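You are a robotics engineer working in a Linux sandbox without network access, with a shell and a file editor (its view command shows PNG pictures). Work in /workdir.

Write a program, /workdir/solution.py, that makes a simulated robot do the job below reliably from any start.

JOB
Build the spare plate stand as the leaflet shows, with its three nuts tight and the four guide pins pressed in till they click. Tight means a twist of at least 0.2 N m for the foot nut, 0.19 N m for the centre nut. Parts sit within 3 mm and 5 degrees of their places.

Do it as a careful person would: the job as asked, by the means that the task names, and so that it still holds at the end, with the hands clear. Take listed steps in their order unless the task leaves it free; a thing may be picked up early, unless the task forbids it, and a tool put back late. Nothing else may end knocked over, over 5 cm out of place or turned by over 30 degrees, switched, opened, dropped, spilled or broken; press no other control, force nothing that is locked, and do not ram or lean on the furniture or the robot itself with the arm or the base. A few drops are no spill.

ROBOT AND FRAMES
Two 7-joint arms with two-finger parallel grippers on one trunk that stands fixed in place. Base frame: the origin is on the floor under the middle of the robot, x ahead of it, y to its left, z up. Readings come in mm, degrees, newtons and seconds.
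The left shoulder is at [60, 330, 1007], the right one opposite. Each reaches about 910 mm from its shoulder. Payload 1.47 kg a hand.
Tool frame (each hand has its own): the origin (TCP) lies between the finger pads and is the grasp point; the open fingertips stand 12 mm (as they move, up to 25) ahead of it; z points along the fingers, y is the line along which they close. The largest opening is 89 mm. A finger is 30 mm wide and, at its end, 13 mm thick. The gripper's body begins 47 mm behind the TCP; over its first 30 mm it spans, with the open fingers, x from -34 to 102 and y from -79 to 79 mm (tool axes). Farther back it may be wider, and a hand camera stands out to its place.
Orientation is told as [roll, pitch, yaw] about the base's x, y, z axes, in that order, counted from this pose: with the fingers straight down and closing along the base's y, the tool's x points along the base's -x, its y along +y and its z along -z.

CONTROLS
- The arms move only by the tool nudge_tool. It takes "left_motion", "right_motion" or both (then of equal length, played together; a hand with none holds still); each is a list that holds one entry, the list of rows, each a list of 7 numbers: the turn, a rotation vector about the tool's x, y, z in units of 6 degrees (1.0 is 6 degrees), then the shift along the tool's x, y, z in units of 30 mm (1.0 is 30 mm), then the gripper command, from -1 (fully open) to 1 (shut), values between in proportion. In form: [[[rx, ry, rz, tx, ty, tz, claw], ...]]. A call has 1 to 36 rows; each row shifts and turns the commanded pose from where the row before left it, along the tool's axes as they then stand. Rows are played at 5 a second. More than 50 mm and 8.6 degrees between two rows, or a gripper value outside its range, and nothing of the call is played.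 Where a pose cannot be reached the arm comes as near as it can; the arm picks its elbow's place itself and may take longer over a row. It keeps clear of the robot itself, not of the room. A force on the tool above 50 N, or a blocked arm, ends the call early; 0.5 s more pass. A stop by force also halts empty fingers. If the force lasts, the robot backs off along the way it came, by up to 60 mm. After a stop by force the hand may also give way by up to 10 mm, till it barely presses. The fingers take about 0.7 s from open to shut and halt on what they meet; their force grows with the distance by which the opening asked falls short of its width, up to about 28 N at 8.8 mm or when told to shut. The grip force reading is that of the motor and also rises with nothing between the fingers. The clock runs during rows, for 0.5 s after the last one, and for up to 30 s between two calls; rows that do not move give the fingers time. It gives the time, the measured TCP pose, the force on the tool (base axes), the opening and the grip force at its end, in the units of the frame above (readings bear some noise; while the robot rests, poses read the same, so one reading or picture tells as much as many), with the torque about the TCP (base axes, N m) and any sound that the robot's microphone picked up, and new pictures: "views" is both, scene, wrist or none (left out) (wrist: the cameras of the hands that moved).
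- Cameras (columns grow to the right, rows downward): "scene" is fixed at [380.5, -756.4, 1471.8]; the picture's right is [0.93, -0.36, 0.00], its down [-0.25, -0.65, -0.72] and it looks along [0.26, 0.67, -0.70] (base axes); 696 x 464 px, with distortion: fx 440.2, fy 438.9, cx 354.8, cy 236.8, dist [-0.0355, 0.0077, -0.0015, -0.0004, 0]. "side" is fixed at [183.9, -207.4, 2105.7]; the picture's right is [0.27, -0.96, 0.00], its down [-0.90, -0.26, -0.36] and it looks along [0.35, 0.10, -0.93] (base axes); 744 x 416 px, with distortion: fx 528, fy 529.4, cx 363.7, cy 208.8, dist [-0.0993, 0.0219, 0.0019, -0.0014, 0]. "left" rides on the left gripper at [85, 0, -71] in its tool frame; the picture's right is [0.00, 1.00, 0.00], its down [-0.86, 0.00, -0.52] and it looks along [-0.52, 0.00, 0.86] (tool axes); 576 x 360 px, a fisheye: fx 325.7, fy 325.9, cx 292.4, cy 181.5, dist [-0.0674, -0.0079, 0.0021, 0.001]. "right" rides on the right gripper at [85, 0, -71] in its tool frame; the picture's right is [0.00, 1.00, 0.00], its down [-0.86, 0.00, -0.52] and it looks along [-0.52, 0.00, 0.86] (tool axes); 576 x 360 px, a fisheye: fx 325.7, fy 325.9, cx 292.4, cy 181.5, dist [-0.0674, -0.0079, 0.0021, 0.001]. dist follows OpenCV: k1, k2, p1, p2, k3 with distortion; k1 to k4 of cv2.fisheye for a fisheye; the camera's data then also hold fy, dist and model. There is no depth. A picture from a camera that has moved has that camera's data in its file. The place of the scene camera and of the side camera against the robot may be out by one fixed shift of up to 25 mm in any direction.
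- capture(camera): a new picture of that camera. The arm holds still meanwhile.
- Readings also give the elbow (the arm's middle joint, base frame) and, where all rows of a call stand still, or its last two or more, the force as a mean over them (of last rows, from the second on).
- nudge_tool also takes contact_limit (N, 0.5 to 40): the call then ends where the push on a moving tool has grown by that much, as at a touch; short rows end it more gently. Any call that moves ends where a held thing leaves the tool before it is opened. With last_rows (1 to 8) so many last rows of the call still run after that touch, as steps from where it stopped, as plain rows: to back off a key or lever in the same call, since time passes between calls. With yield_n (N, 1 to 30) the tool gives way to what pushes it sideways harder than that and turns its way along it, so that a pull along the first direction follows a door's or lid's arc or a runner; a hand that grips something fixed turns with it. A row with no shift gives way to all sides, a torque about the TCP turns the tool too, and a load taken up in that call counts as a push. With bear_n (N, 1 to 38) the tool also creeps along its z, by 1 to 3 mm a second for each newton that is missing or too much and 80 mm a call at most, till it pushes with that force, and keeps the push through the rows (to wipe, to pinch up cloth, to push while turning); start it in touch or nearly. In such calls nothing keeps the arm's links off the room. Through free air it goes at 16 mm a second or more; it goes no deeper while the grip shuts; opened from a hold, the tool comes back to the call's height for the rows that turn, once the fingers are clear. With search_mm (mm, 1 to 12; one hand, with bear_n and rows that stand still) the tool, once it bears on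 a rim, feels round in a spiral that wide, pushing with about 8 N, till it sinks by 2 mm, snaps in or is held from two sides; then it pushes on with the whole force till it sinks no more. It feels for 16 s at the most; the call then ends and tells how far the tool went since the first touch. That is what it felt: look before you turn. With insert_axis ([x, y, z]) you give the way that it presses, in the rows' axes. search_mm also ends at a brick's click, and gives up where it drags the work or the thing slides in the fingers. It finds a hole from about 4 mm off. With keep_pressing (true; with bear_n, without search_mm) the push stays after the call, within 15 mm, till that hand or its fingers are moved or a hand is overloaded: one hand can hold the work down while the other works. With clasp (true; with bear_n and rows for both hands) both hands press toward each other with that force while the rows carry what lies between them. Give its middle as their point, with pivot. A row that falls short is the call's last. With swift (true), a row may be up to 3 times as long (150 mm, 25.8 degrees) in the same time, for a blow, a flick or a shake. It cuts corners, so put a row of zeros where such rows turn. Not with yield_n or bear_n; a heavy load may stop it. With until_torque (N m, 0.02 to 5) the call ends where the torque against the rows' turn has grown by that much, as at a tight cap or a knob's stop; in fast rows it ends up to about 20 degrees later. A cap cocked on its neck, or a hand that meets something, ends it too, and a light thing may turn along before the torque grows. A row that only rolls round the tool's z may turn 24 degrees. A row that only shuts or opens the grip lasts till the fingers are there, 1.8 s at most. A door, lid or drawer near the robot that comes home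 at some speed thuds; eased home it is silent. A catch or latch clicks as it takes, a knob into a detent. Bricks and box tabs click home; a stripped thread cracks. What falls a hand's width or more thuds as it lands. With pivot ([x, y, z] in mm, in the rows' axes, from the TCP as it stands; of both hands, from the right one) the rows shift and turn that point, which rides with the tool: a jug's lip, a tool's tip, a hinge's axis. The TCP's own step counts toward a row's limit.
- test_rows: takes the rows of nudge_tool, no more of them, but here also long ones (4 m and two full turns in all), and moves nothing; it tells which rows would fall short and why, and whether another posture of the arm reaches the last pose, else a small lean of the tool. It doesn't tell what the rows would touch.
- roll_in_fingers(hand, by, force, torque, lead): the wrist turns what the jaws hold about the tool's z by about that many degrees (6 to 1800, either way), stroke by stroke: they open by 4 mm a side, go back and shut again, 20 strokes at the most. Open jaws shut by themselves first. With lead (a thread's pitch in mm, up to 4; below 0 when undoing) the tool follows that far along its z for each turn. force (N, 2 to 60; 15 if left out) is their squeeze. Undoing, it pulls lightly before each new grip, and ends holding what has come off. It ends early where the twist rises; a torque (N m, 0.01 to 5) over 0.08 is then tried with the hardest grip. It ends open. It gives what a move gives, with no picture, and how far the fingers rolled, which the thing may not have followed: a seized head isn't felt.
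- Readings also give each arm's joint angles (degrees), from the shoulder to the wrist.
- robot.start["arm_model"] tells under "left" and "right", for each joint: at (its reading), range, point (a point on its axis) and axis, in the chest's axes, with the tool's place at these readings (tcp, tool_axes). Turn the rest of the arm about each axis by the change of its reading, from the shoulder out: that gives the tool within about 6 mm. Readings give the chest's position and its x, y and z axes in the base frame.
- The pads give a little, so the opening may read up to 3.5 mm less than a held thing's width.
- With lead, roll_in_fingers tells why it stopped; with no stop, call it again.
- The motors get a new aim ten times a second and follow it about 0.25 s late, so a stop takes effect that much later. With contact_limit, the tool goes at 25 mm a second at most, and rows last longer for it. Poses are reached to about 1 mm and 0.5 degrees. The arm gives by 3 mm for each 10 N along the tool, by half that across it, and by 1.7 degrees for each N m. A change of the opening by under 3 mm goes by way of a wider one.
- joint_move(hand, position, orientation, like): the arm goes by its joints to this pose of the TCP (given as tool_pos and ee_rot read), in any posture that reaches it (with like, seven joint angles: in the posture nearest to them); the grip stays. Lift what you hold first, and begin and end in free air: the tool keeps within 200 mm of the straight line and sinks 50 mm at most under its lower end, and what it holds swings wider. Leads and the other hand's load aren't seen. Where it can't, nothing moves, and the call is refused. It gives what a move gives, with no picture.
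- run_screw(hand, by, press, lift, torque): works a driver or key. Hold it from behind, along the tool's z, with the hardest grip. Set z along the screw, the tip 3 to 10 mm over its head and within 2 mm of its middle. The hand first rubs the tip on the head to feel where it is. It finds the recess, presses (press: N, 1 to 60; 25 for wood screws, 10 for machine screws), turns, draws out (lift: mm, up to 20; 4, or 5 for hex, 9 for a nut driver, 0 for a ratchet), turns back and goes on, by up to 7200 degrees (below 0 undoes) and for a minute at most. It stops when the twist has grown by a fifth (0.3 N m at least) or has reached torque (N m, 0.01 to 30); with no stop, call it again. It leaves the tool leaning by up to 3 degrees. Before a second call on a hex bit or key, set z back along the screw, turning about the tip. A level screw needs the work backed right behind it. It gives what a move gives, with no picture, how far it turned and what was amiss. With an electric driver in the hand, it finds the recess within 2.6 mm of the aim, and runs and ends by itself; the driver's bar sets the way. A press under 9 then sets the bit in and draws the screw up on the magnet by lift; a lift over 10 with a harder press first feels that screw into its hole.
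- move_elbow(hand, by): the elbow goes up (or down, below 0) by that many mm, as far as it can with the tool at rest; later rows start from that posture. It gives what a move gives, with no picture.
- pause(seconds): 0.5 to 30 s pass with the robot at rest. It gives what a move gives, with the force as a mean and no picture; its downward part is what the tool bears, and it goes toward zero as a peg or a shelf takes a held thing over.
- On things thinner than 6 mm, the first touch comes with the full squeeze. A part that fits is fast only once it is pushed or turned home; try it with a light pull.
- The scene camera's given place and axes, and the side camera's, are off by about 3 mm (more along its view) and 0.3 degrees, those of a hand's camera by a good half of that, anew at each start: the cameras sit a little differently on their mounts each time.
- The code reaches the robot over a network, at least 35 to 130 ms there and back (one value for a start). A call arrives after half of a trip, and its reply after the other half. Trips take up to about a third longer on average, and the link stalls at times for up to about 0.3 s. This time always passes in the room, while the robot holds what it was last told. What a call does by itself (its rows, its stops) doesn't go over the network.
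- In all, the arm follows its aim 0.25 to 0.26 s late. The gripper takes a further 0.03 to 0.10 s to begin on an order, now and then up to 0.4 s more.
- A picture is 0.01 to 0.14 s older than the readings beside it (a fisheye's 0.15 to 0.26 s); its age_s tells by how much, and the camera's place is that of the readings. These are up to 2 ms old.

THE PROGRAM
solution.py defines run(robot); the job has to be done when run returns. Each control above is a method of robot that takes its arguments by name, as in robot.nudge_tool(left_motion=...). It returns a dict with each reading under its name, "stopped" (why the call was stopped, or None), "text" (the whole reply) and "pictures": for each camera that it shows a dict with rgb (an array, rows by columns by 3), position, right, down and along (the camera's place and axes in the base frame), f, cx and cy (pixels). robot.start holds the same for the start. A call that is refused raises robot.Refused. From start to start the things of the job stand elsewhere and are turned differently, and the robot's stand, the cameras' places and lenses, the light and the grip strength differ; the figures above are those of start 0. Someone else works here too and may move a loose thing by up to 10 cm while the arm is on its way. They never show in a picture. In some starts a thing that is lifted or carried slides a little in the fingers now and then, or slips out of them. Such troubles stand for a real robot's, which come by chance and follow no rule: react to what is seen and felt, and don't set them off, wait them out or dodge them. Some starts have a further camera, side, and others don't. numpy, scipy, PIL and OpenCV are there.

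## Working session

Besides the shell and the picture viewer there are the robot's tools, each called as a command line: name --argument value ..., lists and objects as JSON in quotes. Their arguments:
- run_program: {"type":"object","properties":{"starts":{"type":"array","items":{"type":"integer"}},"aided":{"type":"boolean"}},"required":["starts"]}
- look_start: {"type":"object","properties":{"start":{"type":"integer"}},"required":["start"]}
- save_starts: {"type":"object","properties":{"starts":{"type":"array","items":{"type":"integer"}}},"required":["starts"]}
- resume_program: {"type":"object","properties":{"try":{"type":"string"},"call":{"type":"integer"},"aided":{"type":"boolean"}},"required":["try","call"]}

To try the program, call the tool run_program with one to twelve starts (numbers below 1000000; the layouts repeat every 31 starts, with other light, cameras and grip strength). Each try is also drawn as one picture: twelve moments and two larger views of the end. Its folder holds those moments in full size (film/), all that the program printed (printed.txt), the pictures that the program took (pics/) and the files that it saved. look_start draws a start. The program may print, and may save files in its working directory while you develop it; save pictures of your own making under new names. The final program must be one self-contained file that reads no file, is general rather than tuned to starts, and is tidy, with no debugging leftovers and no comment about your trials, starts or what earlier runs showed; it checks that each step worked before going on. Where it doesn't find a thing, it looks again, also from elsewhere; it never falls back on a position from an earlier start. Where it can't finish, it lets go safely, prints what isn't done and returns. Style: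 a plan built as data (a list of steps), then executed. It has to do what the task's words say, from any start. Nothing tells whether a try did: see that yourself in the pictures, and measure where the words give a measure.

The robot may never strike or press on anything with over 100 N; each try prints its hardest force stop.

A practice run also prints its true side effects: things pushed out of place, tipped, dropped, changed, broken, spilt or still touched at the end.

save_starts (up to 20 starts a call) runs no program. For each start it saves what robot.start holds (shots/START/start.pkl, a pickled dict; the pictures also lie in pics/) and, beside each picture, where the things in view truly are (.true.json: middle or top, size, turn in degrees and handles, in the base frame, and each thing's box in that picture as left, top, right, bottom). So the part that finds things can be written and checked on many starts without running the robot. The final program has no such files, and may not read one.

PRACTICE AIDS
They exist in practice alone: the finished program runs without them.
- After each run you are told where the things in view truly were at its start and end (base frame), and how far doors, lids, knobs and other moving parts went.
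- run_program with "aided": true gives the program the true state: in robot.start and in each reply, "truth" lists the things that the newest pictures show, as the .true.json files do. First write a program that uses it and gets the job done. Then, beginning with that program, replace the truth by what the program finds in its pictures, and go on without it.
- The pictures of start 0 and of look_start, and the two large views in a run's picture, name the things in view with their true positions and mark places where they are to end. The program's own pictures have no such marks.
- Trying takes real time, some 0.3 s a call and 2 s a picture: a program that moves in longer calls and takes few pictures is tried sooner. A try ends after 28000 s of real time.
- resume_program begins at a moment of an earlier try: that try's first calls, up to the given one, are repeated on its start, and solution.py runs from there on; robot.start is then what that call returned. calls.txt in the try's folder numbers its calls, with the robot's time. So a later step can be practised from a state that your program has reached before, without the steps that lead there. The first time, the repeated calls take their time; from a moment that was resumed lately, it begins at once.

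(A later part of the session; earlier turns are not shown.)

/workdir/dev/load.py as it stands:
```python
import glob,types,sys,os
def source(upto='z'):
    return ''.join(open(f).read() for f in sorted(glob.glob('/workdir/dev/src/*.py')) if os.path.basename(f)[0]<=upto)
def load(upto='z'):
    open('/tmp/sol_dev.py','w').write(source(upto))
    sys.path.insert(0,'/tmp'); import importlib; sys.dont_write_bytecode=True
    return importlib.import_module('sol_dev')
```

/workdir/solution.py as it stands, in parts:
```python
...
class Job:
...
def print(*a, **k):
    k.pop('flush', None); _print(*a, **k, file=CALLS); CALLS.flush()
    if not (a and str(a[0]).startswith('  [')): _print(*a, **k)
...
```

```bash
cd /workdir && cat dev/src/e_bench.py
```

```text
# ---------------------------------------------------------------- what is where

PROPPED = 8
STAND_SUPPORT = 0.45


def variations(kind, is_propped):
    """Changes of a candidate's pose that are worth a fit of their own: along a one-ended part, and leaning against an edge."""
    changes, middle = [frame((shift, 0, 0)) for shift in ((0, 7, -7) if kind.turns == 1 else (0,))], frame((0, 0, kind.height / 2))
    if is_propped and kind.height < 20 and kind is not CARRIER:
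        leans = [(yaw, 30) for yaw in range(0, 360, 45)] if kind.is_round else [(0, 16), (180, 16), (90, 30), (270, 30)]
        changes += [middle @ frame(yaw=yaw, pitch=lean) @ frame(yaw=-yaw) @ inv(middle) for yaw, lean in leans]
    return changes


@dataclass(eq=False)
class Bench:
    """The model of the table and of all things on it."""
    things: list = field(default_factory=list)
    last_seen: dict = field(default_factory=dict)
    mistakes: list = field(default_factory=list)
    room: Solids = block((200, 1500), (-1500, 1500), (TABLE - 100, TABLE))
    xs: tuple = (200.0, 1150.0)
    ys: tuple = (-850.0, 850.0)

    def all(self, kind, loose=None):
        return [thing for thing in self.things if thing.kind.upright is kind and loose in (None, thing.loose)]

    @property
    def pieces(self):
        """The base and what has been built on it."""
        return [thing for thing in self.things if thing.kind in (BASE, *PARTS) and not thing.loose]

    def missing(self, kinds):
        return [kind for kind in kinds if len(self.all(kind)) < kind.count]

    def forget(self, thing):
        self.things.remove(thing)
        self.last_seen[thing.kind.upright] = np.append(thing.place[:2], TABLE)

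    def disprove(self, thing):
        """Forgets a thing that is not as it seemed, and trusts the same finding less from now on."""
        self.forget(thing)
        self.mistakes.append(thing)

    def solids(self, *but):
        return union(thing.solids for thing in self.things if thing not in but)

    def obstacles(self, *but):
        """The room and all things but those named, the loose ones with a margin round them."""
        return self.room + union(thing.solids.grown(2.0 * (thing.loose and thing.kind is not REST))
                                 for thing in self.things if thing not in but)

    def pits(self):
        """The places above which a part that slipped would be lost: round the table's edge, and the column's open top."""
        (near, _), (right, left), heights = self.xs, self.ys, (0, 2000)
        found = (block((0, near + 40), (-1500, 1500), heights) + block((0, 1500), (-1500, right + 40), heights)
                 + block((0, 1500), (left - 40, 1500), heights))
        return found if self.all(SLIDE, loose=False) else found + union(
            slab(110, 80, heights).at(column.pose) for column in self.all(COLUMN, loose=False))

    def top_near(self, place):
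        """The height of the highest thing within 50 mm of the vertical through a place."""
        points = union(thing.solids for thing in self.things if norm((thing.place - place)[:2]) < thing.kind.radius + 50).skin(8)
        return points[norm(points[:, :2] - place[:2], axis=1) < 50, 2].max(initial=TABLE)

    def measure_room(self, views):
        """Finds the table's edges, the wall behind it and the leaflet's sloping board."""
        chart = Chart(views, self.xs, self.ys)
        table = cv2.morphologyEx(np.uint8(chart.share(0, ("table",))[0] > 0.3), cv2.MORPH_OPEN, np.ones((3, 3)))
        _, regions, stats, _ = cv2.connectedComponentsWithStats(table)
        cells = chart.grid[regions == 1 + stats[1:, cv2.CC_STAT_AREA].argmax()]
        self.xs, self.ys = (tuple(np.percentile(cells[:, axis], (0.2, 99.8))) for axis in (0, 1))
        self.room += block((self.xs[1], self.xs[1] + 200), (-1500, 1500), (0, 2000))
        self.discover(views, [LEAFLET], threshold=1.1)
        for leaflet in self.all(LEAFLET):
            facing = leaflet.pose @ frame(yaw=0 if leaflet.pose[0, 1] > 0 else 180)
            self.things.append(Thing(LEAFLET_BOARD, facing, loose=False))

    def discover(self, views, kinds, around=None, threshold=1.42, enough=1.7):
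        """Looks in the views for the missing things of these kinds, all over the table or near a point. Returns those found."""
        xs, ys = (self.xs[0] - 30, self.xs[1] + 30), (self.ys[0] - 30, self.ys[1] + 30)
        if around is not None:
            xs, ys = ((min(max(low, at - 240), high - 240), max(min(high, at + 240), low + 240)) for (low, high), at in zip((xs, ys), around))
        chart, known = Chart(views, xs, ys), len(self.things)
        for thing in self.things:
            chart.leave_out(thing)
        for kind in kinds:
            while self.missing([kind]) and (thing := self.best_match(chart, kind, threshold, enough)):
                self.things.append(thing)
                chart.leave_out(thing)
        return self.things[known:]

    def ways_to_lie(self, part, views):
        """The kinds and heights as which a part may turn up, each with the doubt that is due to it. One view can tell only the usual."""
        usual = PROPPED if part is CARRIER else 0
        yield part, usual, 0
        if part in PARTS and len(views) > 1:
            for lift in (0, PROPPED, 18, 175) if self.all(SLIDE, loose=False) else (0, PROPPED, 18):
                for kind in (part, *FALLEN):
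                    if kind.upright is part and (kind, lift) != (part, usual):
                        yield kind, lift, 0.1 if lift else 0.02

    def best_match(self, chart, part, threshold, enough):
        """The thing of this kind that best explains colours and edges, or None if no score passes the threshold."""
        best = None
        for kind, lift, doubt in self.ways_to_lie(part, chart.views):
            for match, pose in chart.candidates(kind, lift):
                for change in variations(kind, lift == PROPPED) if match > 0.75 else [frame()]:
                    if match > 0.6 and match + 1 - doubt > threshold and not (best and threshold > enough):
                        thing = Thing(kind, pose @ change, loose=part not in (BASE, LEAFLET))
                        thing.pose, support = self.fit(thing, chart.views, 8)
                        repeats = sum(mistake.kind is kind and norm(mistake.place - thing.place) < 6 for mistake in self.mistakes)
                        score = match + support - doubt - 0.1 * min(repeats, 2)
                        if score > threshold and self.could_lie(thing):
                            best, threshold = thing, score
            if best and threshold > enough - doubt:
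                break
        return best

    def could_lie(self, thing):
        """Whether a thing could lie like this, neither inside anything nor in mid-air."""
        solids, skin = self.solids(), apply(thing.pose, thing.kind.skin)
        is_borne = not thing.is_propped or thing.kind is CARRIER or solids.distance(skin).min() < 5
        return is_borne and skin[:, 2].min() > TABLE - 4 and np.mean(solids.distance(apply(thing.pose, thing.kind.core)) < 0) < 0.15

    def move_stand(self, thing, pose):
        """Takes a new sighting of one piece of the stand for a move of all of it."""
        change = frame(pose[:3, 3] * (1, 1, 0), heading(pose[:3, 0])) @ inv(frame(thing.place * (1, 1, 0), heading(thing.pose[:3, 0])))
        for piece in self.pieces:
            piece.pose = change @ piece.pose
        thing.pose = pose

    def track_stand(self, views):
        """Follows the stand, as a whole, if it has been pushed a little. Returns how well they confirm it, if they should show it."""
        pieces, pose = self.pieces, self.all(BASE)[0].pose
        stand = Thing(Kind("stand", (), *(union(getattr(piece.kind, part).at(inv(pose) @ piece.pose) for piece in pieces)
                                          for part in ("solids", "holes", "faint")), bevel=BASE.bevel), pose)
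        others = self.solids(*pieces)
        if sum(len(outline(stand.kind, pose, view, others)[0]) for view in views) < 30:
            DEV["stand"] = "hidden",
            return 1.0
        found, support = refine(stand.kind, pose, views, others, (2, 2, 0.2, 0.05, 0.05, 1), CLOSE)
        for shift in itertools.product((0, 8, -8), (0, 8, -8), (0,)) if support < 0.55 else ():
            trial = refine(stand.kind, pose @ frame(shift), views, others, (6, 6, 0.2, 0.05, 0.05, 4), WIDE)
            if trial[1] > max(support + 0.05, 0.65):
                found, support = trial
        DEV["stand"] = support, six(inv(pose) @ found)
        if support > STAND_SUPPORT:
            self.move_stand(stand, found)
        return support

    def find_stand(self, views):
        """Finds the stand again, where it was or wherever its base shows. Returns whether it could."""
        base, support = self.all(BASE)[0], self.track_stand(views)
        for found in Bench().discover(views, [BASE], base.place, threshold=1.1):
            before = base.pose
            self.move_stand(base, min(found.pose, found.pose @ frame(yaw=180), key=lambda pose: turn_between(pose, before)))
            if self.track_stand(views) < support - 0.05:
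                self.move_stand(base, before)
        return self.track_stand(views) > STAND_SUPPORT

    def fit(self, thing, views, slack):
        """The pose of a thing on the table that best meets the views, and how well they confirm it."""
        lean = slack / 2 * thing.is_propped
        freedom = (slack, slack, lean, lean, lean, 0 if thing.kind.is_round else slack)
        distance = min(norm(view.pose[:3, 3] - thing.place) for view in views)
        first = np.clip(slack * 325 / distance, 6, 14)
        return refine(thing.kind, thing.pose, views, self.solids(thing), freedom, (first, first * 0.6, 3, 2, 2))

    def share(self, thing, view, colours):
        """The share of a thing's upper faces at which a view shows one of the colours; nan if it shows too little of them."""
        points = apply(thing.pose, thing.kind.skin)
        solids = thing.solids
        points = points[(solids.distance(points + (0, 0, 1)) > 0.7) & (solids.distance(points - (0, 0, 1)) <= 0.01)]
        seen = view.shows(points + (0, 0, 0.5), self.solids(thing) + solids)
        return view.has_colour(points[seen], colours).mean() if seen.sum() >= max(4, 0.3 * len(points)) else np.nan

    def shows_holes(self, rail, view):
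        """Whether a rail that was taken for upright shows the holes of its underside on top."""
        for end in (1, -1):
            points = apply(rail.pose, [(end * x, y, RAIL.height + 0.5) for x, y in ((54, 0), (46, 0), (48, 5), (48, -5))])
            if view.shows(points, self.solids()).all():
                hole, *around = view.sample(view.project(points)[None])[0].sum(axis=1)
                if hole < 0.8 * min(around):
                    return True
        return False

    def shows_wrong_face(self, nut, view):
        """Whether a nut shows another face than expected. Only its top has a brass ring round the hole."""
        pose, circle = nut.pose @ nut.kind.posture, np.array([frame(yaw=yaw)[:3, 0] for yaw in range(0, 360, 15)])
        eye = apply(inv(pose), view.pose[:3, 3])
        top_shows = eye[2] > 0
        middle = np.array([0, 0, nut.kind.upright.height + 0.2 if top_shows else -0.2])
        points = apply(pose, middle + np.array([4.5 * circle, 8 * circle]))
        if abs(eye[2]) < 0.45 * norm(eye) or not view.shows(points[0], self.solids(nut)).all():
            return False
        colours = 2 * np.log(view.sample(view.project(points)))
        ring, face = np.median(colours[..., ::2] - colours[..., 1:2], axis=1)
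        return (norm(ring - face) > 0.08) != top_shows

    def shows_wrong_end(self, pin, view):
        """Whether a lying pin shows more red at its metal peg than at its nose. A hidden end counts as half red."""
        pose, reds = pin.pose @ pin.kind.posture, []
        for heights in ((1, 4), (PIN.height - 5, PIN.height - 2)):
            points = apply(pose, rod(3, heights).skin(1))
            toward_eye = view.pose[:3, 3] - points
            seen = view.shows(points + 9 * toward_eye / norm(toward_eye, axis=1, keepdims=True), self.solids())
            reds.append(view.has_colour(points, PIN.colours).mean() if seen.all() else 0.5)
        return reds[0] > reds[1] + 0.25

    def turn_over(self, thing, view):
        """Turns a part over in the model if the view shows that it lies the other way. Returns whether it did."""
        test = self.shows_wrong_face if thing.kind.upright in NUTS else {RAIL: self.shows_holes, LYING_PIN: self.shows_wrong_end}.get(thing.kind)
        if not (test and test(thing, view)):
            return False
        if thing.kind in OTHER_WAY_UP:
            thing.kind = OTHER_WAY_UP[thing.kind]
        else:
            thing.pose = thing.pose @ frame(yaw=180)
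        return True

    def review(self, view):
        """Forgets the loose things that the view shows to have left their places, and looks for them nearby."""
        gone = [thing for thing in self.things
                if thing.loose and norm(thing.place - view.pose[:3, 3]) < 520 and self.share(thing, view, ("table",)) > 0.55]
        for thing in gone:
            self.forget(thing)
        for thing in gone:
            self.discover([view], [thing.kind.upright], thing.place, threshold=1.7)
        return gone
```

```bash
cd /workdir && cat dev/src/f_planner.py
```

```text
# ---------------------------------------------------------------- planning

HOVER = 60.0
SWING = rod(220, (0, 50), pair(178))
LEANS = (0, *(sign * lean for lean in (10, 18, 25, 32, 39, 46, 55, 65) for sign in (1, -1)))


@dataclass(eq=False)
class Grip:
    """A way to hold a part: the tool's pose in the part's frame, and the fingers' gap while holding and when open."""
    pose: np.ndarray
    width: float
    opening: float
    cost: float


def grips(width, floors, offsets=(0,), yaw=0, slack=(12, 6), cost=0.0):
    """Grips across one pair of faces, leaning about the line of closing, with the fingers' lowest corner at a floor."""
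    found = []
    for (rank, floor), offset, pitch, gap in itertools.product(enumerate(floors), offsets, LEANS, slack):
        lean, side = abs(pitch), 1 if pitch < 0 else -1
        pose = tool((0, 0, 0), 0, pitch)
        corner = np.array([offset - side * 15 * (1 - lean / 45), 0, floor])
        pose[:3, 3] = corner - pose[:3, :3] @ (15 * side, 0, fingertip(width))
        found.append(Grip(frame(yaw=yaw) @ pose, width, min(width + gap, OPEN),
                          cost + (lean / (25 if pitch > 0 else 19)) ** 2 + abs(offset) / 40 + 0.6 * rank + 0.5 * (gap < 10)))
    return found


def both_ways(width, floors, offsets, yaw=0, **options):
    """Grips with the camera on either side."""
    return grips(width, floors, offsets, yaw, **options) + grips(width, floors, np.negative(offsets), yaw + 180, **options)


ALONG_RAIL = (0, -30, 30, -42, 42)
GRIPS = {
    COLUMN: grips(42, (85, 100)) + grips(80, (104,), yaw=90, slack=(9,), cost=3),
    SLIDE: grips(43, (57,), (0, -15, 15)) + grips(81, (57,), yaw=90, slack=(8,), cost=4),
    CARRIER: grips(48, (2.0, 4.0), (0, -20, 20)),
    RAIL: grips(18, (2.5, 6), ALONG_RAIL),
    FOOT_NUT: grips(28, (2.5,)) + grips(28, (2.5, 6), (-7, 7), cost=3),
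    CENTRE_NUT: grips(26, (3.0,)) + grips(26, (3.0, 5), (-7, 7), cost=3),
    PIN: grips(14, (13, 19), (0, -8, 8)),
    FLAT_COLUMN: both_ways(80, (8, 16), (5, 25), slack=(9,)),
    FLAT_SLIDE: both_ways(80, (8, 16), (16,), slack=(9,)) + both_ways(72, (8,), (-24,), slack=(12,), cost=3),
    SLIDE_ON_EDGE: both_ways(43, (30, 45), (16,)),
    FOOT_NUT_ON_EDGE: both_ways(28, (2.5,), (0, -11, 11)) + both_ways(16, (6, 16), (0, -10, 10), yaw=90, cost=1),
    CENTRE_NUT_ON_EDGE: both_ways(26, (2.5,), (0, -11, 11)) + both_ways(12.5, (6, 16), (0, -10, 10), yaw=90, cost=1),
    FOOT_NUT_UPSIDE_DOWN: grips(28, (2.5,), (0, -7, 7)),
    CENTRE_NUT_UPSIDE_DOWN: grips(26, (2.5,), (0, -7, 7)),
    LYING_PIN: (both_ways(14, (2.0,), (0, 5)) + both_ways(14, (2.0,), (-18, -10, 10, 18), slack=(6,), cost=3)
                + both_ways(39, (2.0,), (0, -11, 11), yaw=90, cost=4)),
    RAIL_ON_END: both_ways(18, (65, 85), (15.5,)) + both_ways(18, (95,), (0,)),
    RAIL_ON_SIDE: grips(16, (2.5, 6), ALONG_RAIL),
    RAIL_UPSIDE_DOWN: grips(18, (2.5, 6), ALONG_RAIL),
}


def moved(choices, by):
    return [replace(grip, pose=shifted(grip.pose, by)) for grip in choices]


def skew_grips(width, floors, offsets, skews, yaws=(0,)):
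    """Grips set askew, whose closing turns a part that the hand cannot get square to."""
    found = []
    for skew, side, offset, yaw in itertools.product(skews, (1, -1), offsets, yaws):
        span = (width + 30 * math.sin(math.radians(skew))) / math.cos(math.radians(skew))
        found += [replace(grip, pose=frame((offset, 0, 0)) @ grip.pose, cost=grip.cost + abs(offset) / 20)
                  for grip in grips(span, floors, yaw=yaw + side * skew, slack=(24, 10))]
    return found


SKEW_GRIPS = {SLIDE: skew_grips(43, (48, 57), (0,), (22, 32)),
              LYING_PIN: skew_grips(14, (2,), (0, -10, 10), (15, 30, 45), (0, 180)),
              **dict.fromkeys(FLAT_RAILS, skew_grips(18, (3,), (0, -30, 30), (30, 45)))}
# Grips too far from a heavy part's middle to lift it by.
DRAG_GRIPS = {FLAT_COLUMN: (both_ways(80, (16, 28), (5, 25, 45), slack=(9,))
                            + moved(both_ways(6, (25, 40), (70, -70), yaw=90, slack=(16,)), (-65, 0, 0))),
              FLAT_SLIDE: (both_ways(80, (16, 28), (16,), slack=(9,)) + both_ways(72, (8, 22), (-24, -40), slack=(12,))
                           + moved(both_ways(76, (8, 16), (28, -28, 40, -40), yaw=90, slack=(13,)), (-7, 0, 0)))}


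@dataclass(eq=False)
class Move:
    """One carrying of a part: which hand, how it holds the part, and the part's pose at the end."""
    thing: Thing
    hand: str
    grip: Grip
    held: np.ndarray
    goal: np.ndarray
    cost: float
    purpose: str = "fit"


def symmetries(kind):
    return np.array([frame(yaw=yaw) for yaw in range(0, 360, 360 // kind.turns)])


def room_around(hand, poses, riding, solids, rise=0.0):
    """For each tool pose and each solid, the room left by the palm, the forearm and what else rides with the tool."""
    links = Posture(hand, poses).links
    forearm = solids.distances(links.reshape(-1, 3)).T.reshape(*links.shape[:2], -1).min(axis=1) - LINK_RADIUS
    return np.minimum((PALM + riding).gaps(poses, solids, rise), forearm)


def crowding(hand, poses, grip, solids, rise, own=Solids()):
    """How tight it is to come down to each pose, close, open and rise again: 0 with room to spare, infinite if impossible."""
    room = np.concatenate([room_around(hand, poses, fingers(grip.opening) + fingers(grip.width + 1), solids, rise),
                           room_around(hand, poses, fingers(grip.opening), own.grown(-0.5), rise)], axis=1)
    return np.where(room.min(axis=1) < 0.6, np.inf, 3 * ((1 - room / 5).clip(0) ** 2).sum(axis=1))


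class Options:
    """The costs of holding a part with one hand at each of a set of poses, worked out only as far as needed."""

    def __init__(self, hand, choices, poses, solids, rise, own=Solids()):
        self.hand, self.choices, self.poses, self.rise, self.own = hand, choices, poses, rise, own
        self.solids = solids.near(poses[0, :3, 3], 480)
        self.tools = poses[None] @ np.array([grip.pose for grip in choices])[:, None]
        self.strain = np.maximum(*(Posture(hand, raised(self.tools, by)).strain for by in (0, rise))).reshape(len(choices), -1)

    def best(self, index, limit):
        """The cheapest pose for a grip and its cost, which is infinite if there is none under the limit."""
        costs = np.where(self.strain[index] < limit, self.strain[index], np.inf)
        possible = np.isfinite(costs)
        if possible.any():
            costs[possible] += crowding(self.hand, self.tools[index, possible], self.choices[index], self.solids, self.rise, self.own)
        return self.poses[costs.argmin()], costs.min()


def plan_carry(bench, thing, goals, rise, limit=30.0, choices=None):
    """The best way to carry a thing to one of the goals in one go, or None."""
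    choices, turns, others, best = choices or GRIPS[thing.kind], symmetries(thing.kind), bench.obstacles(thing), None
    for hand in HANDS:
        picks = Options(hand, choices, thing.pose @ turns, others, HOVER, thing.solids)
        puts = Options(hand, choices, np.concatenate([goal @ turns for goal in goals]), others, rise)
        bounds = np.array([grip.cost for grip in choices]) + picks.strain.min(axis=1) + puts.strain.min(axis=1)
        for index in np.argsort(bounds):
            grip = choices[index]
            if bounds[index] + 2 >= limit:
                break
            end, put_cost = puts.best(index, limit - grip.cost - picks.strain[index].min())
            start, pick_cost = picks.best(index, limit - grip.cost - put_cost)
            if grip.cost + pick_cost + put_cost < limit:
                limit, turn = grip.cost + pick_cost + put_cost, inv(thing.pose) @ start
                best = Move(thing, hand, grip, turn @ grip.pose, end @ inv(turn), limit)
    return best


def free_poses(bench, thing, kind, count=14):
    """Groups of poses on bare table for the thing as that kind, those with most room and nearest to both arms first."""
    others = bench.solids(thing)
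    if kind.height > 50:
        others += SWING.at(bench.all(BASE)[0].pose)
    edge = 30 + max(kind.radius, kind.height) / 2
    xs, ys = (np.arange(low + edge, high - edge, 20) for low, high in (bench.xs, bench.ys))
    spots = np.stack(np.meshgrid(xs, ys, [TABLE]), -1).reshape(-1, 3)
    room = np.minimum(others.distance(spots + (0, 0, 6)) - kind.radius, spots[:, 0] - xs[0])
    costs = np.max([norm(spots - shoulder(hand), axis=1) for hand in HANDS], axis=0) - 4 * room.clip(max=40)
    for _ in range(count):
        spot = spots[costs.argmin()]
        costs[norm(spots - spot, axis=1) < 50] = np.inf
        poses = np.array([frame(spot, yaw) for yaw in range(0, 360 // kind.turns, 30)])
        poses = poses[kind.solids.gaps(poses, others).min(axis=1) > 12]
        if len(poses):
            yield list(poses)


def can_lift(bench, thing, limit=50.0, choices=None):
    return plan_carry(bench, thing, [thing.pose], HOVER, limit, choices)


def plan_staging(bench, thing, works, limit=30.0):
    """The best way to set a thing down elsewhere on the table so that works() then holds, or None."""
    start, best = thing.pose, None
    for poses in free_poses(bench, thing, thing.kind) if can_lift(bench, thing) else ():
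        while poses and (move := plan_carry(bench, thing, poses, HOVER, best.cost - 2 if best else limit)):
            thing.pose = move.goal
            best = replace(move, purpose="stage") if works() else best
            thing.pose = start
            poses = [pose for pose in poses if min(turn_between(pose @ turn, move.goal) for turn in symmetries(thing.kind)) > 1]
    return best


def tipping(kind):
    """The frame of the kind that a fallen part becomes, in its present frame."""
    return kind.posture @ inv(kind.becomes.posture)


def tipped(kind, pose):
    """The pose of a fallen part that is set down as the kind it becomes at that pose. A nut is let go just above the table."""
    return raised(pose, 6 if kind.upright in NUTS else 0) @ inv(tipping(kind))


@functools.cache
def tipping_grips(kind):
    """The grips with which the hand clears the table both before and after a quarter turn."""
    table, ends = slab(2000, 2000, (-100, 0)), (frame()[None], tipped(kind, frame()) @ symmetries(kind))
    return [grip for grip in GRIPS[kind]
            if all((PALM + fingers(grip.width + 1)).gaps(poses @ grip.pose, table).max() > 0.6 for poses in ends)]


def plan_tipping(bench, thing, limit):
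    """The best way to give a fallen part a quarter turn and set it down where it is easy to go on from, or None."""
    kind, choices, best = thing.kind, tipping_grips(thing.kind), None
    after, rest = kind.becomes, replace(bench, things=[other for other in bench.things if other is not thing])

    def plan(poses):
        goals = [tipped(kind, pose @ turn) for pose in poses for turn in symmetries(after)]
        return goals and plan_carry(bench, thing, goals, HOVER, best.cost - 2 if best else limit, choices)

    for poses in free_poses(bench, thing, after) if can_lift(bench, thing, limit, choices) else ():
        if plan(poses):
            best = plan([pose for pose in poses if can_lift(rest, Thing(after, pose), 0.6 * limit, after.becomes and tipping_grips(after))]) or best
    return best and replace(best, purpose="tip")


def plan_clearing(bench, places, works, *but):
    """A way to move aside one loose part near one of the places so that works() then holds, or None."""
    def distance(thing):
        return thing.solids.distance(places).min()

    for thing in sorted(bench.things, key=distance):
        if thing.loose and thing.kind in GRIPS and thing not in but and distance(thing) < 250:
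            bench.things.remove(thing)
            helps = works()
            bench.things.append(thing)
            move = helps and plan_staging(bench, thing, works)
            if move:
                return move
    return None


def plan_twist(bench, thing):
    """A skew grip that turns a thing where it lies, or None."""
    choices, best = SKEW_GRIPS.get(thing.kind), None
    swept = rod(2 * thing.kind.radius, (1, 10)).gaps(thing.pose[None], bench.solids(thing))
    for hand in HANDS if choices and (swept.min() > 0 or thing.kind is LYING_PIN) else ():
        picks = Options(hand, choices, thing.pose @ symmetries(thing.kind), bench.obstacles(thing), HOVER, thing.solids)
        for index, grip in enumerate(choices):
            start, cost = picks.best(index, 10)
            if cost + grip.cost < (best.cost if best else np.inf):
                best = Move(thing, hand, grip, inv(thing.pose) @ start @ grip.pose, thing.pose, cost + grip.cost, "twist")
    return best


def plan_drag(bench, thing):
    """A way to drag a thing over bare table toward the robot, as far as can be, or None."""
    others = bench.solids(thing) + bench.pits()
    for distance, angle in itertools.product((140, 100, 70, 40), (180, 160, 200, 135, 225)):
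        way = np.array([shifted(thing.pose, by * frame(yaw=angle)[:3, 0]) for by in range(10, distance + 1, 10)])
        if thing.kind.solids.gaps(way, others).min() > 2 and (move := plan_carry(bench, thing, way[-1:], HOVER, 50, DRAG_GRIPS[thing.kind])):
            return replace(move, purpose="drag")
    return None


def plan_shifting(bench, thing):
    """A move that turns or drags a thing which cannot be lifted as it lies, or that clears the way for this, or None."""
    if thing.kind not in DRAG_GRIPS:
        return plan_twist(bench, thing)
    return plan_drag(bench, thing) or plan_clearing(bench, [thing.place], lambda: plan_drag(bench, thing), thing)


def plan_righting(bench, thing):
    """The next move toward standing a fallen part up, or None."""
    if not can_lift(bench, thing):
        return plan_clearing(bench, [thing.place], lambda: can_lift(bench, thing), thing)
    return (plan_tipping(bench, thing, 16) or plan_staging(bench, thing, lambda: plan_tipping(bench, thing, 14))
            or plan_tipping(bench, thing, 40))


def plan_fetching(bench, thing):
    """A move that brings a thing nearer if the hands could not get at it past the finished stand, or None."""
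    stand = Thing(FINISHED_STAND, bench.all(BASE)[0].pose, loose=False)
    later = replace(bench, things=[stand] + [other for other in bench.things if not other.loose])
    if can_lift(later, thing, 8):
        return None
    return plan_staging(bench, thing, lambda: can_lift(later, thing, 4)) or plan_twist(bench, thing)


def plan_move(bench, things, goal, rise):
    """The next move that brings one of the things to the goal or nearer to it, or None."""
    moves = itertools.chain([plan_fitting(bench, [thing for thing in things if not thing.kind.becomes], goal, rise)],
                            (plan_righting(bench, thing) for thing in things if thing.kind.becomes),
                            (plan_shifting(bench, thing) for thing in things))
    return next(filter(None, moves), None)


def plan_fitting(bench, things, goal, rise):
    """The best way to carry one of the things to the goal, or a move that makes this easier, or None."""
    best = None
    for thing in sorted(things, key=lambda thing: norm(thing.place - goal[:3, 3])):
        best = plan_carry(bench, thing, [goal], rise, best.cost - 1 if best else 30) or best
    is_tall = any(thing.kind.height > 50 for thing in things)
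    if best and best.cost < (5 if is_tall else 9):
        return best
    for thing in things:
        limit = best.cost - 3 if best else 30

        def works():
            return plan_carry(bench, thing, [goal], rise, limit)

        move = plan_staging(bench, thing, works, limit + 5 * is_tall) or plan_clearing(bench, [thing.place, goal[:3, 3]], works, thing)
        if move:
            return move
    return best


@dataclass(eq=False)
class Strokes:
    """How a nut is turned: the hand, the grip, the yaws between which it swings and the yaw at which it comes and goes."""
    hand: str
    grip: Grip
    first: float
    last: float
    entry: float


def plan_strokes(bench, kind, seated, *but):
    """The best strokes with which to turn a nut down to its seat, or None."""
    best, best_score = None, -np.inf
    solids = bench.obstacles(*but).near(seated[:3, 3], 400)
    for hand, grip in itertools.product(HANDS, GRIPS[kind]):
        if grip.cost >= 3 or grip.opening < grip.width + 10:
            continue
        yaws = outward(hand, seated[:3, 3]) + np.arange(140, -141, -10)
        poses = np.array([frame(seated[:3, 3], yaw) @ grip.pose for yaw in yaws])
        costs, entries = (Posture(hand, raised(poses, rise)).strain + crowding(hand, poses, grip, solids, rise) for rise in (10, HOVER))
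        for first, steps in itertools.product(range(len(yaws)), range(4, 13)):
            run = slice(first, first + steps + 1)
            score = 4 * math.log(steps) - costs[run].max() - entries[run].min() / 2 - grip.cost / 2
            if first + steps < len(yaws) and score > best_score:
                best, best_score = Strokes(hand, grip, *yaws[run][[0, -1, entries[run].argmin()]]), score
    return best


def legs(pose, top):
    """Ways from a pose up to a height: straight, slanting along the tool, or with a step aside first."""
    rise = top - pose[2, 3]
    yield [pose, raised(pose, rise)]
    yield [pose, shifted(pose, (*(-min(rise, 120) * pose[:2, 2]), rise))]
    for distance, angle in itertools.product((40, 90), range(0, 360, 45)):
        aside = shifted(pose, distance * frame(yaw=angle)[:3, 0])
        yield [pose, aside, raised(aside, rise)]


def route(hand, start, end, riding, solids, pits=None):
    """A path that keeps the hand and what it holds well clear of everything: up, across and down, low and plain if it can be.

    With a load, pits are the places not to carry it over, and a low way round is better than a high way across.
    """
    ends = np.array([start, end])
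    end_room = room_around(hand, ends, riding, solids)
    if end_room[1].min() < -2:
        raise Trouble("there is no room for the hand")

    def best_of(ways, enough):
        best = -np.inf, None, None
        for stops in ways:
            path = [pose for a, b in zip(stops, stops[1:]) if not np.allclose(a, b) for pose in line(hand, a, b, 36)]
            path = np.array(within_reach(hand, path or stops[-1:]))
            room, away = room_around(hand, path, riding, solids), norm(path[:, :3, 3] - ends[:, None, :3, 3], axis=2)
            needed, wanted = (np.minimum(cap, (end_room[:, None].clip(max=near) - 1 + gain * away[..., None]).min(axis=0))
                              for cap, near, gain in ((6, 3, 0.02), (28, 8, 0.25)))
            score = (room - wanted).min() + 50 * min((room - needed).min(), 0)
            if pits:
                score -= 3 * (pits.distance(path[away.min(axis=0) > 30, :3, 3]) < 0).sum()
            if score > best[0] + 2:
                best = score, stops, list(path)
            if best[0] >= enough:
                break
        return best

    def ways_round():
        (x, y, _), turning = end[:3, 3], line(hand, start, end, turn=1)
        spots = sorted(itertools.product(x + np.arange(-120, 241, 60), y + np.arange(-240, 241, 60)),
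                       key=lambda spot: norm(ends[:, :2, 3] - spot, axis=1).sum())
        for top, spot, pose in itertools.product((low, low + 40), spots[:36], (end, turning[len(turning) // 2])):
            yield [start, raised(start, top - start[2, 3]), shifted(pose, (*spot, top) - pose[:3, 3]), raised(end, top - end[2, 3]), end]

    def crossings(enough):
        for pull, top in itertools.product((0, 120), np.arange(low, max(low, 1120) + 1, 30)):
            up, down = (best_of(legs(pose, top), enough)[1] for pose in (start, end))
            yield up + [shifted(leg[-1], (-pull, 0, 0)) for leg in (up, down)] + down[::-1]

    low, score = max(start[2, 3], end[2, 3]), -np.inf
    if pits and low < TABLE + 130:
        score, _, path = best_of(itertools.chain(itertools.islice(crossings(-12), 2), ways_round()), -2)
    if score < -14:
        score, _, path = best_of(crossings(-12), -2)
    if score < -150:
        raise Trouble("there is no clear path")
    return path
```

```bash
cd /workdir && python dev/mk.py quiet exp=dev/x7.py && python -c "
import importlib.util,sys
spec=importlib.util.spec_from_file_location('s','solution.py'); m=importlib.util.module_from_spec(spec)
import os; os.chdir('/tmp'); 
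spec=importlib.util.spec_from_file_location('s','/workdir/solution.py'); m=importlib.util.module_from_spec(spec); sys.modules['s']=m; spec.loader.exec_module(m); print(m._attempt, m._attempt7, m.Job.attempt)"
```

```text
<function Job.attempt at 0x7fb63750b9c0> <function attempt at 0x7fb635265760> <function attempt at 0x7fb635265940>
```

```bash
cd /workdir && python dev/mk.py quiet
```

```text
(no output)
```

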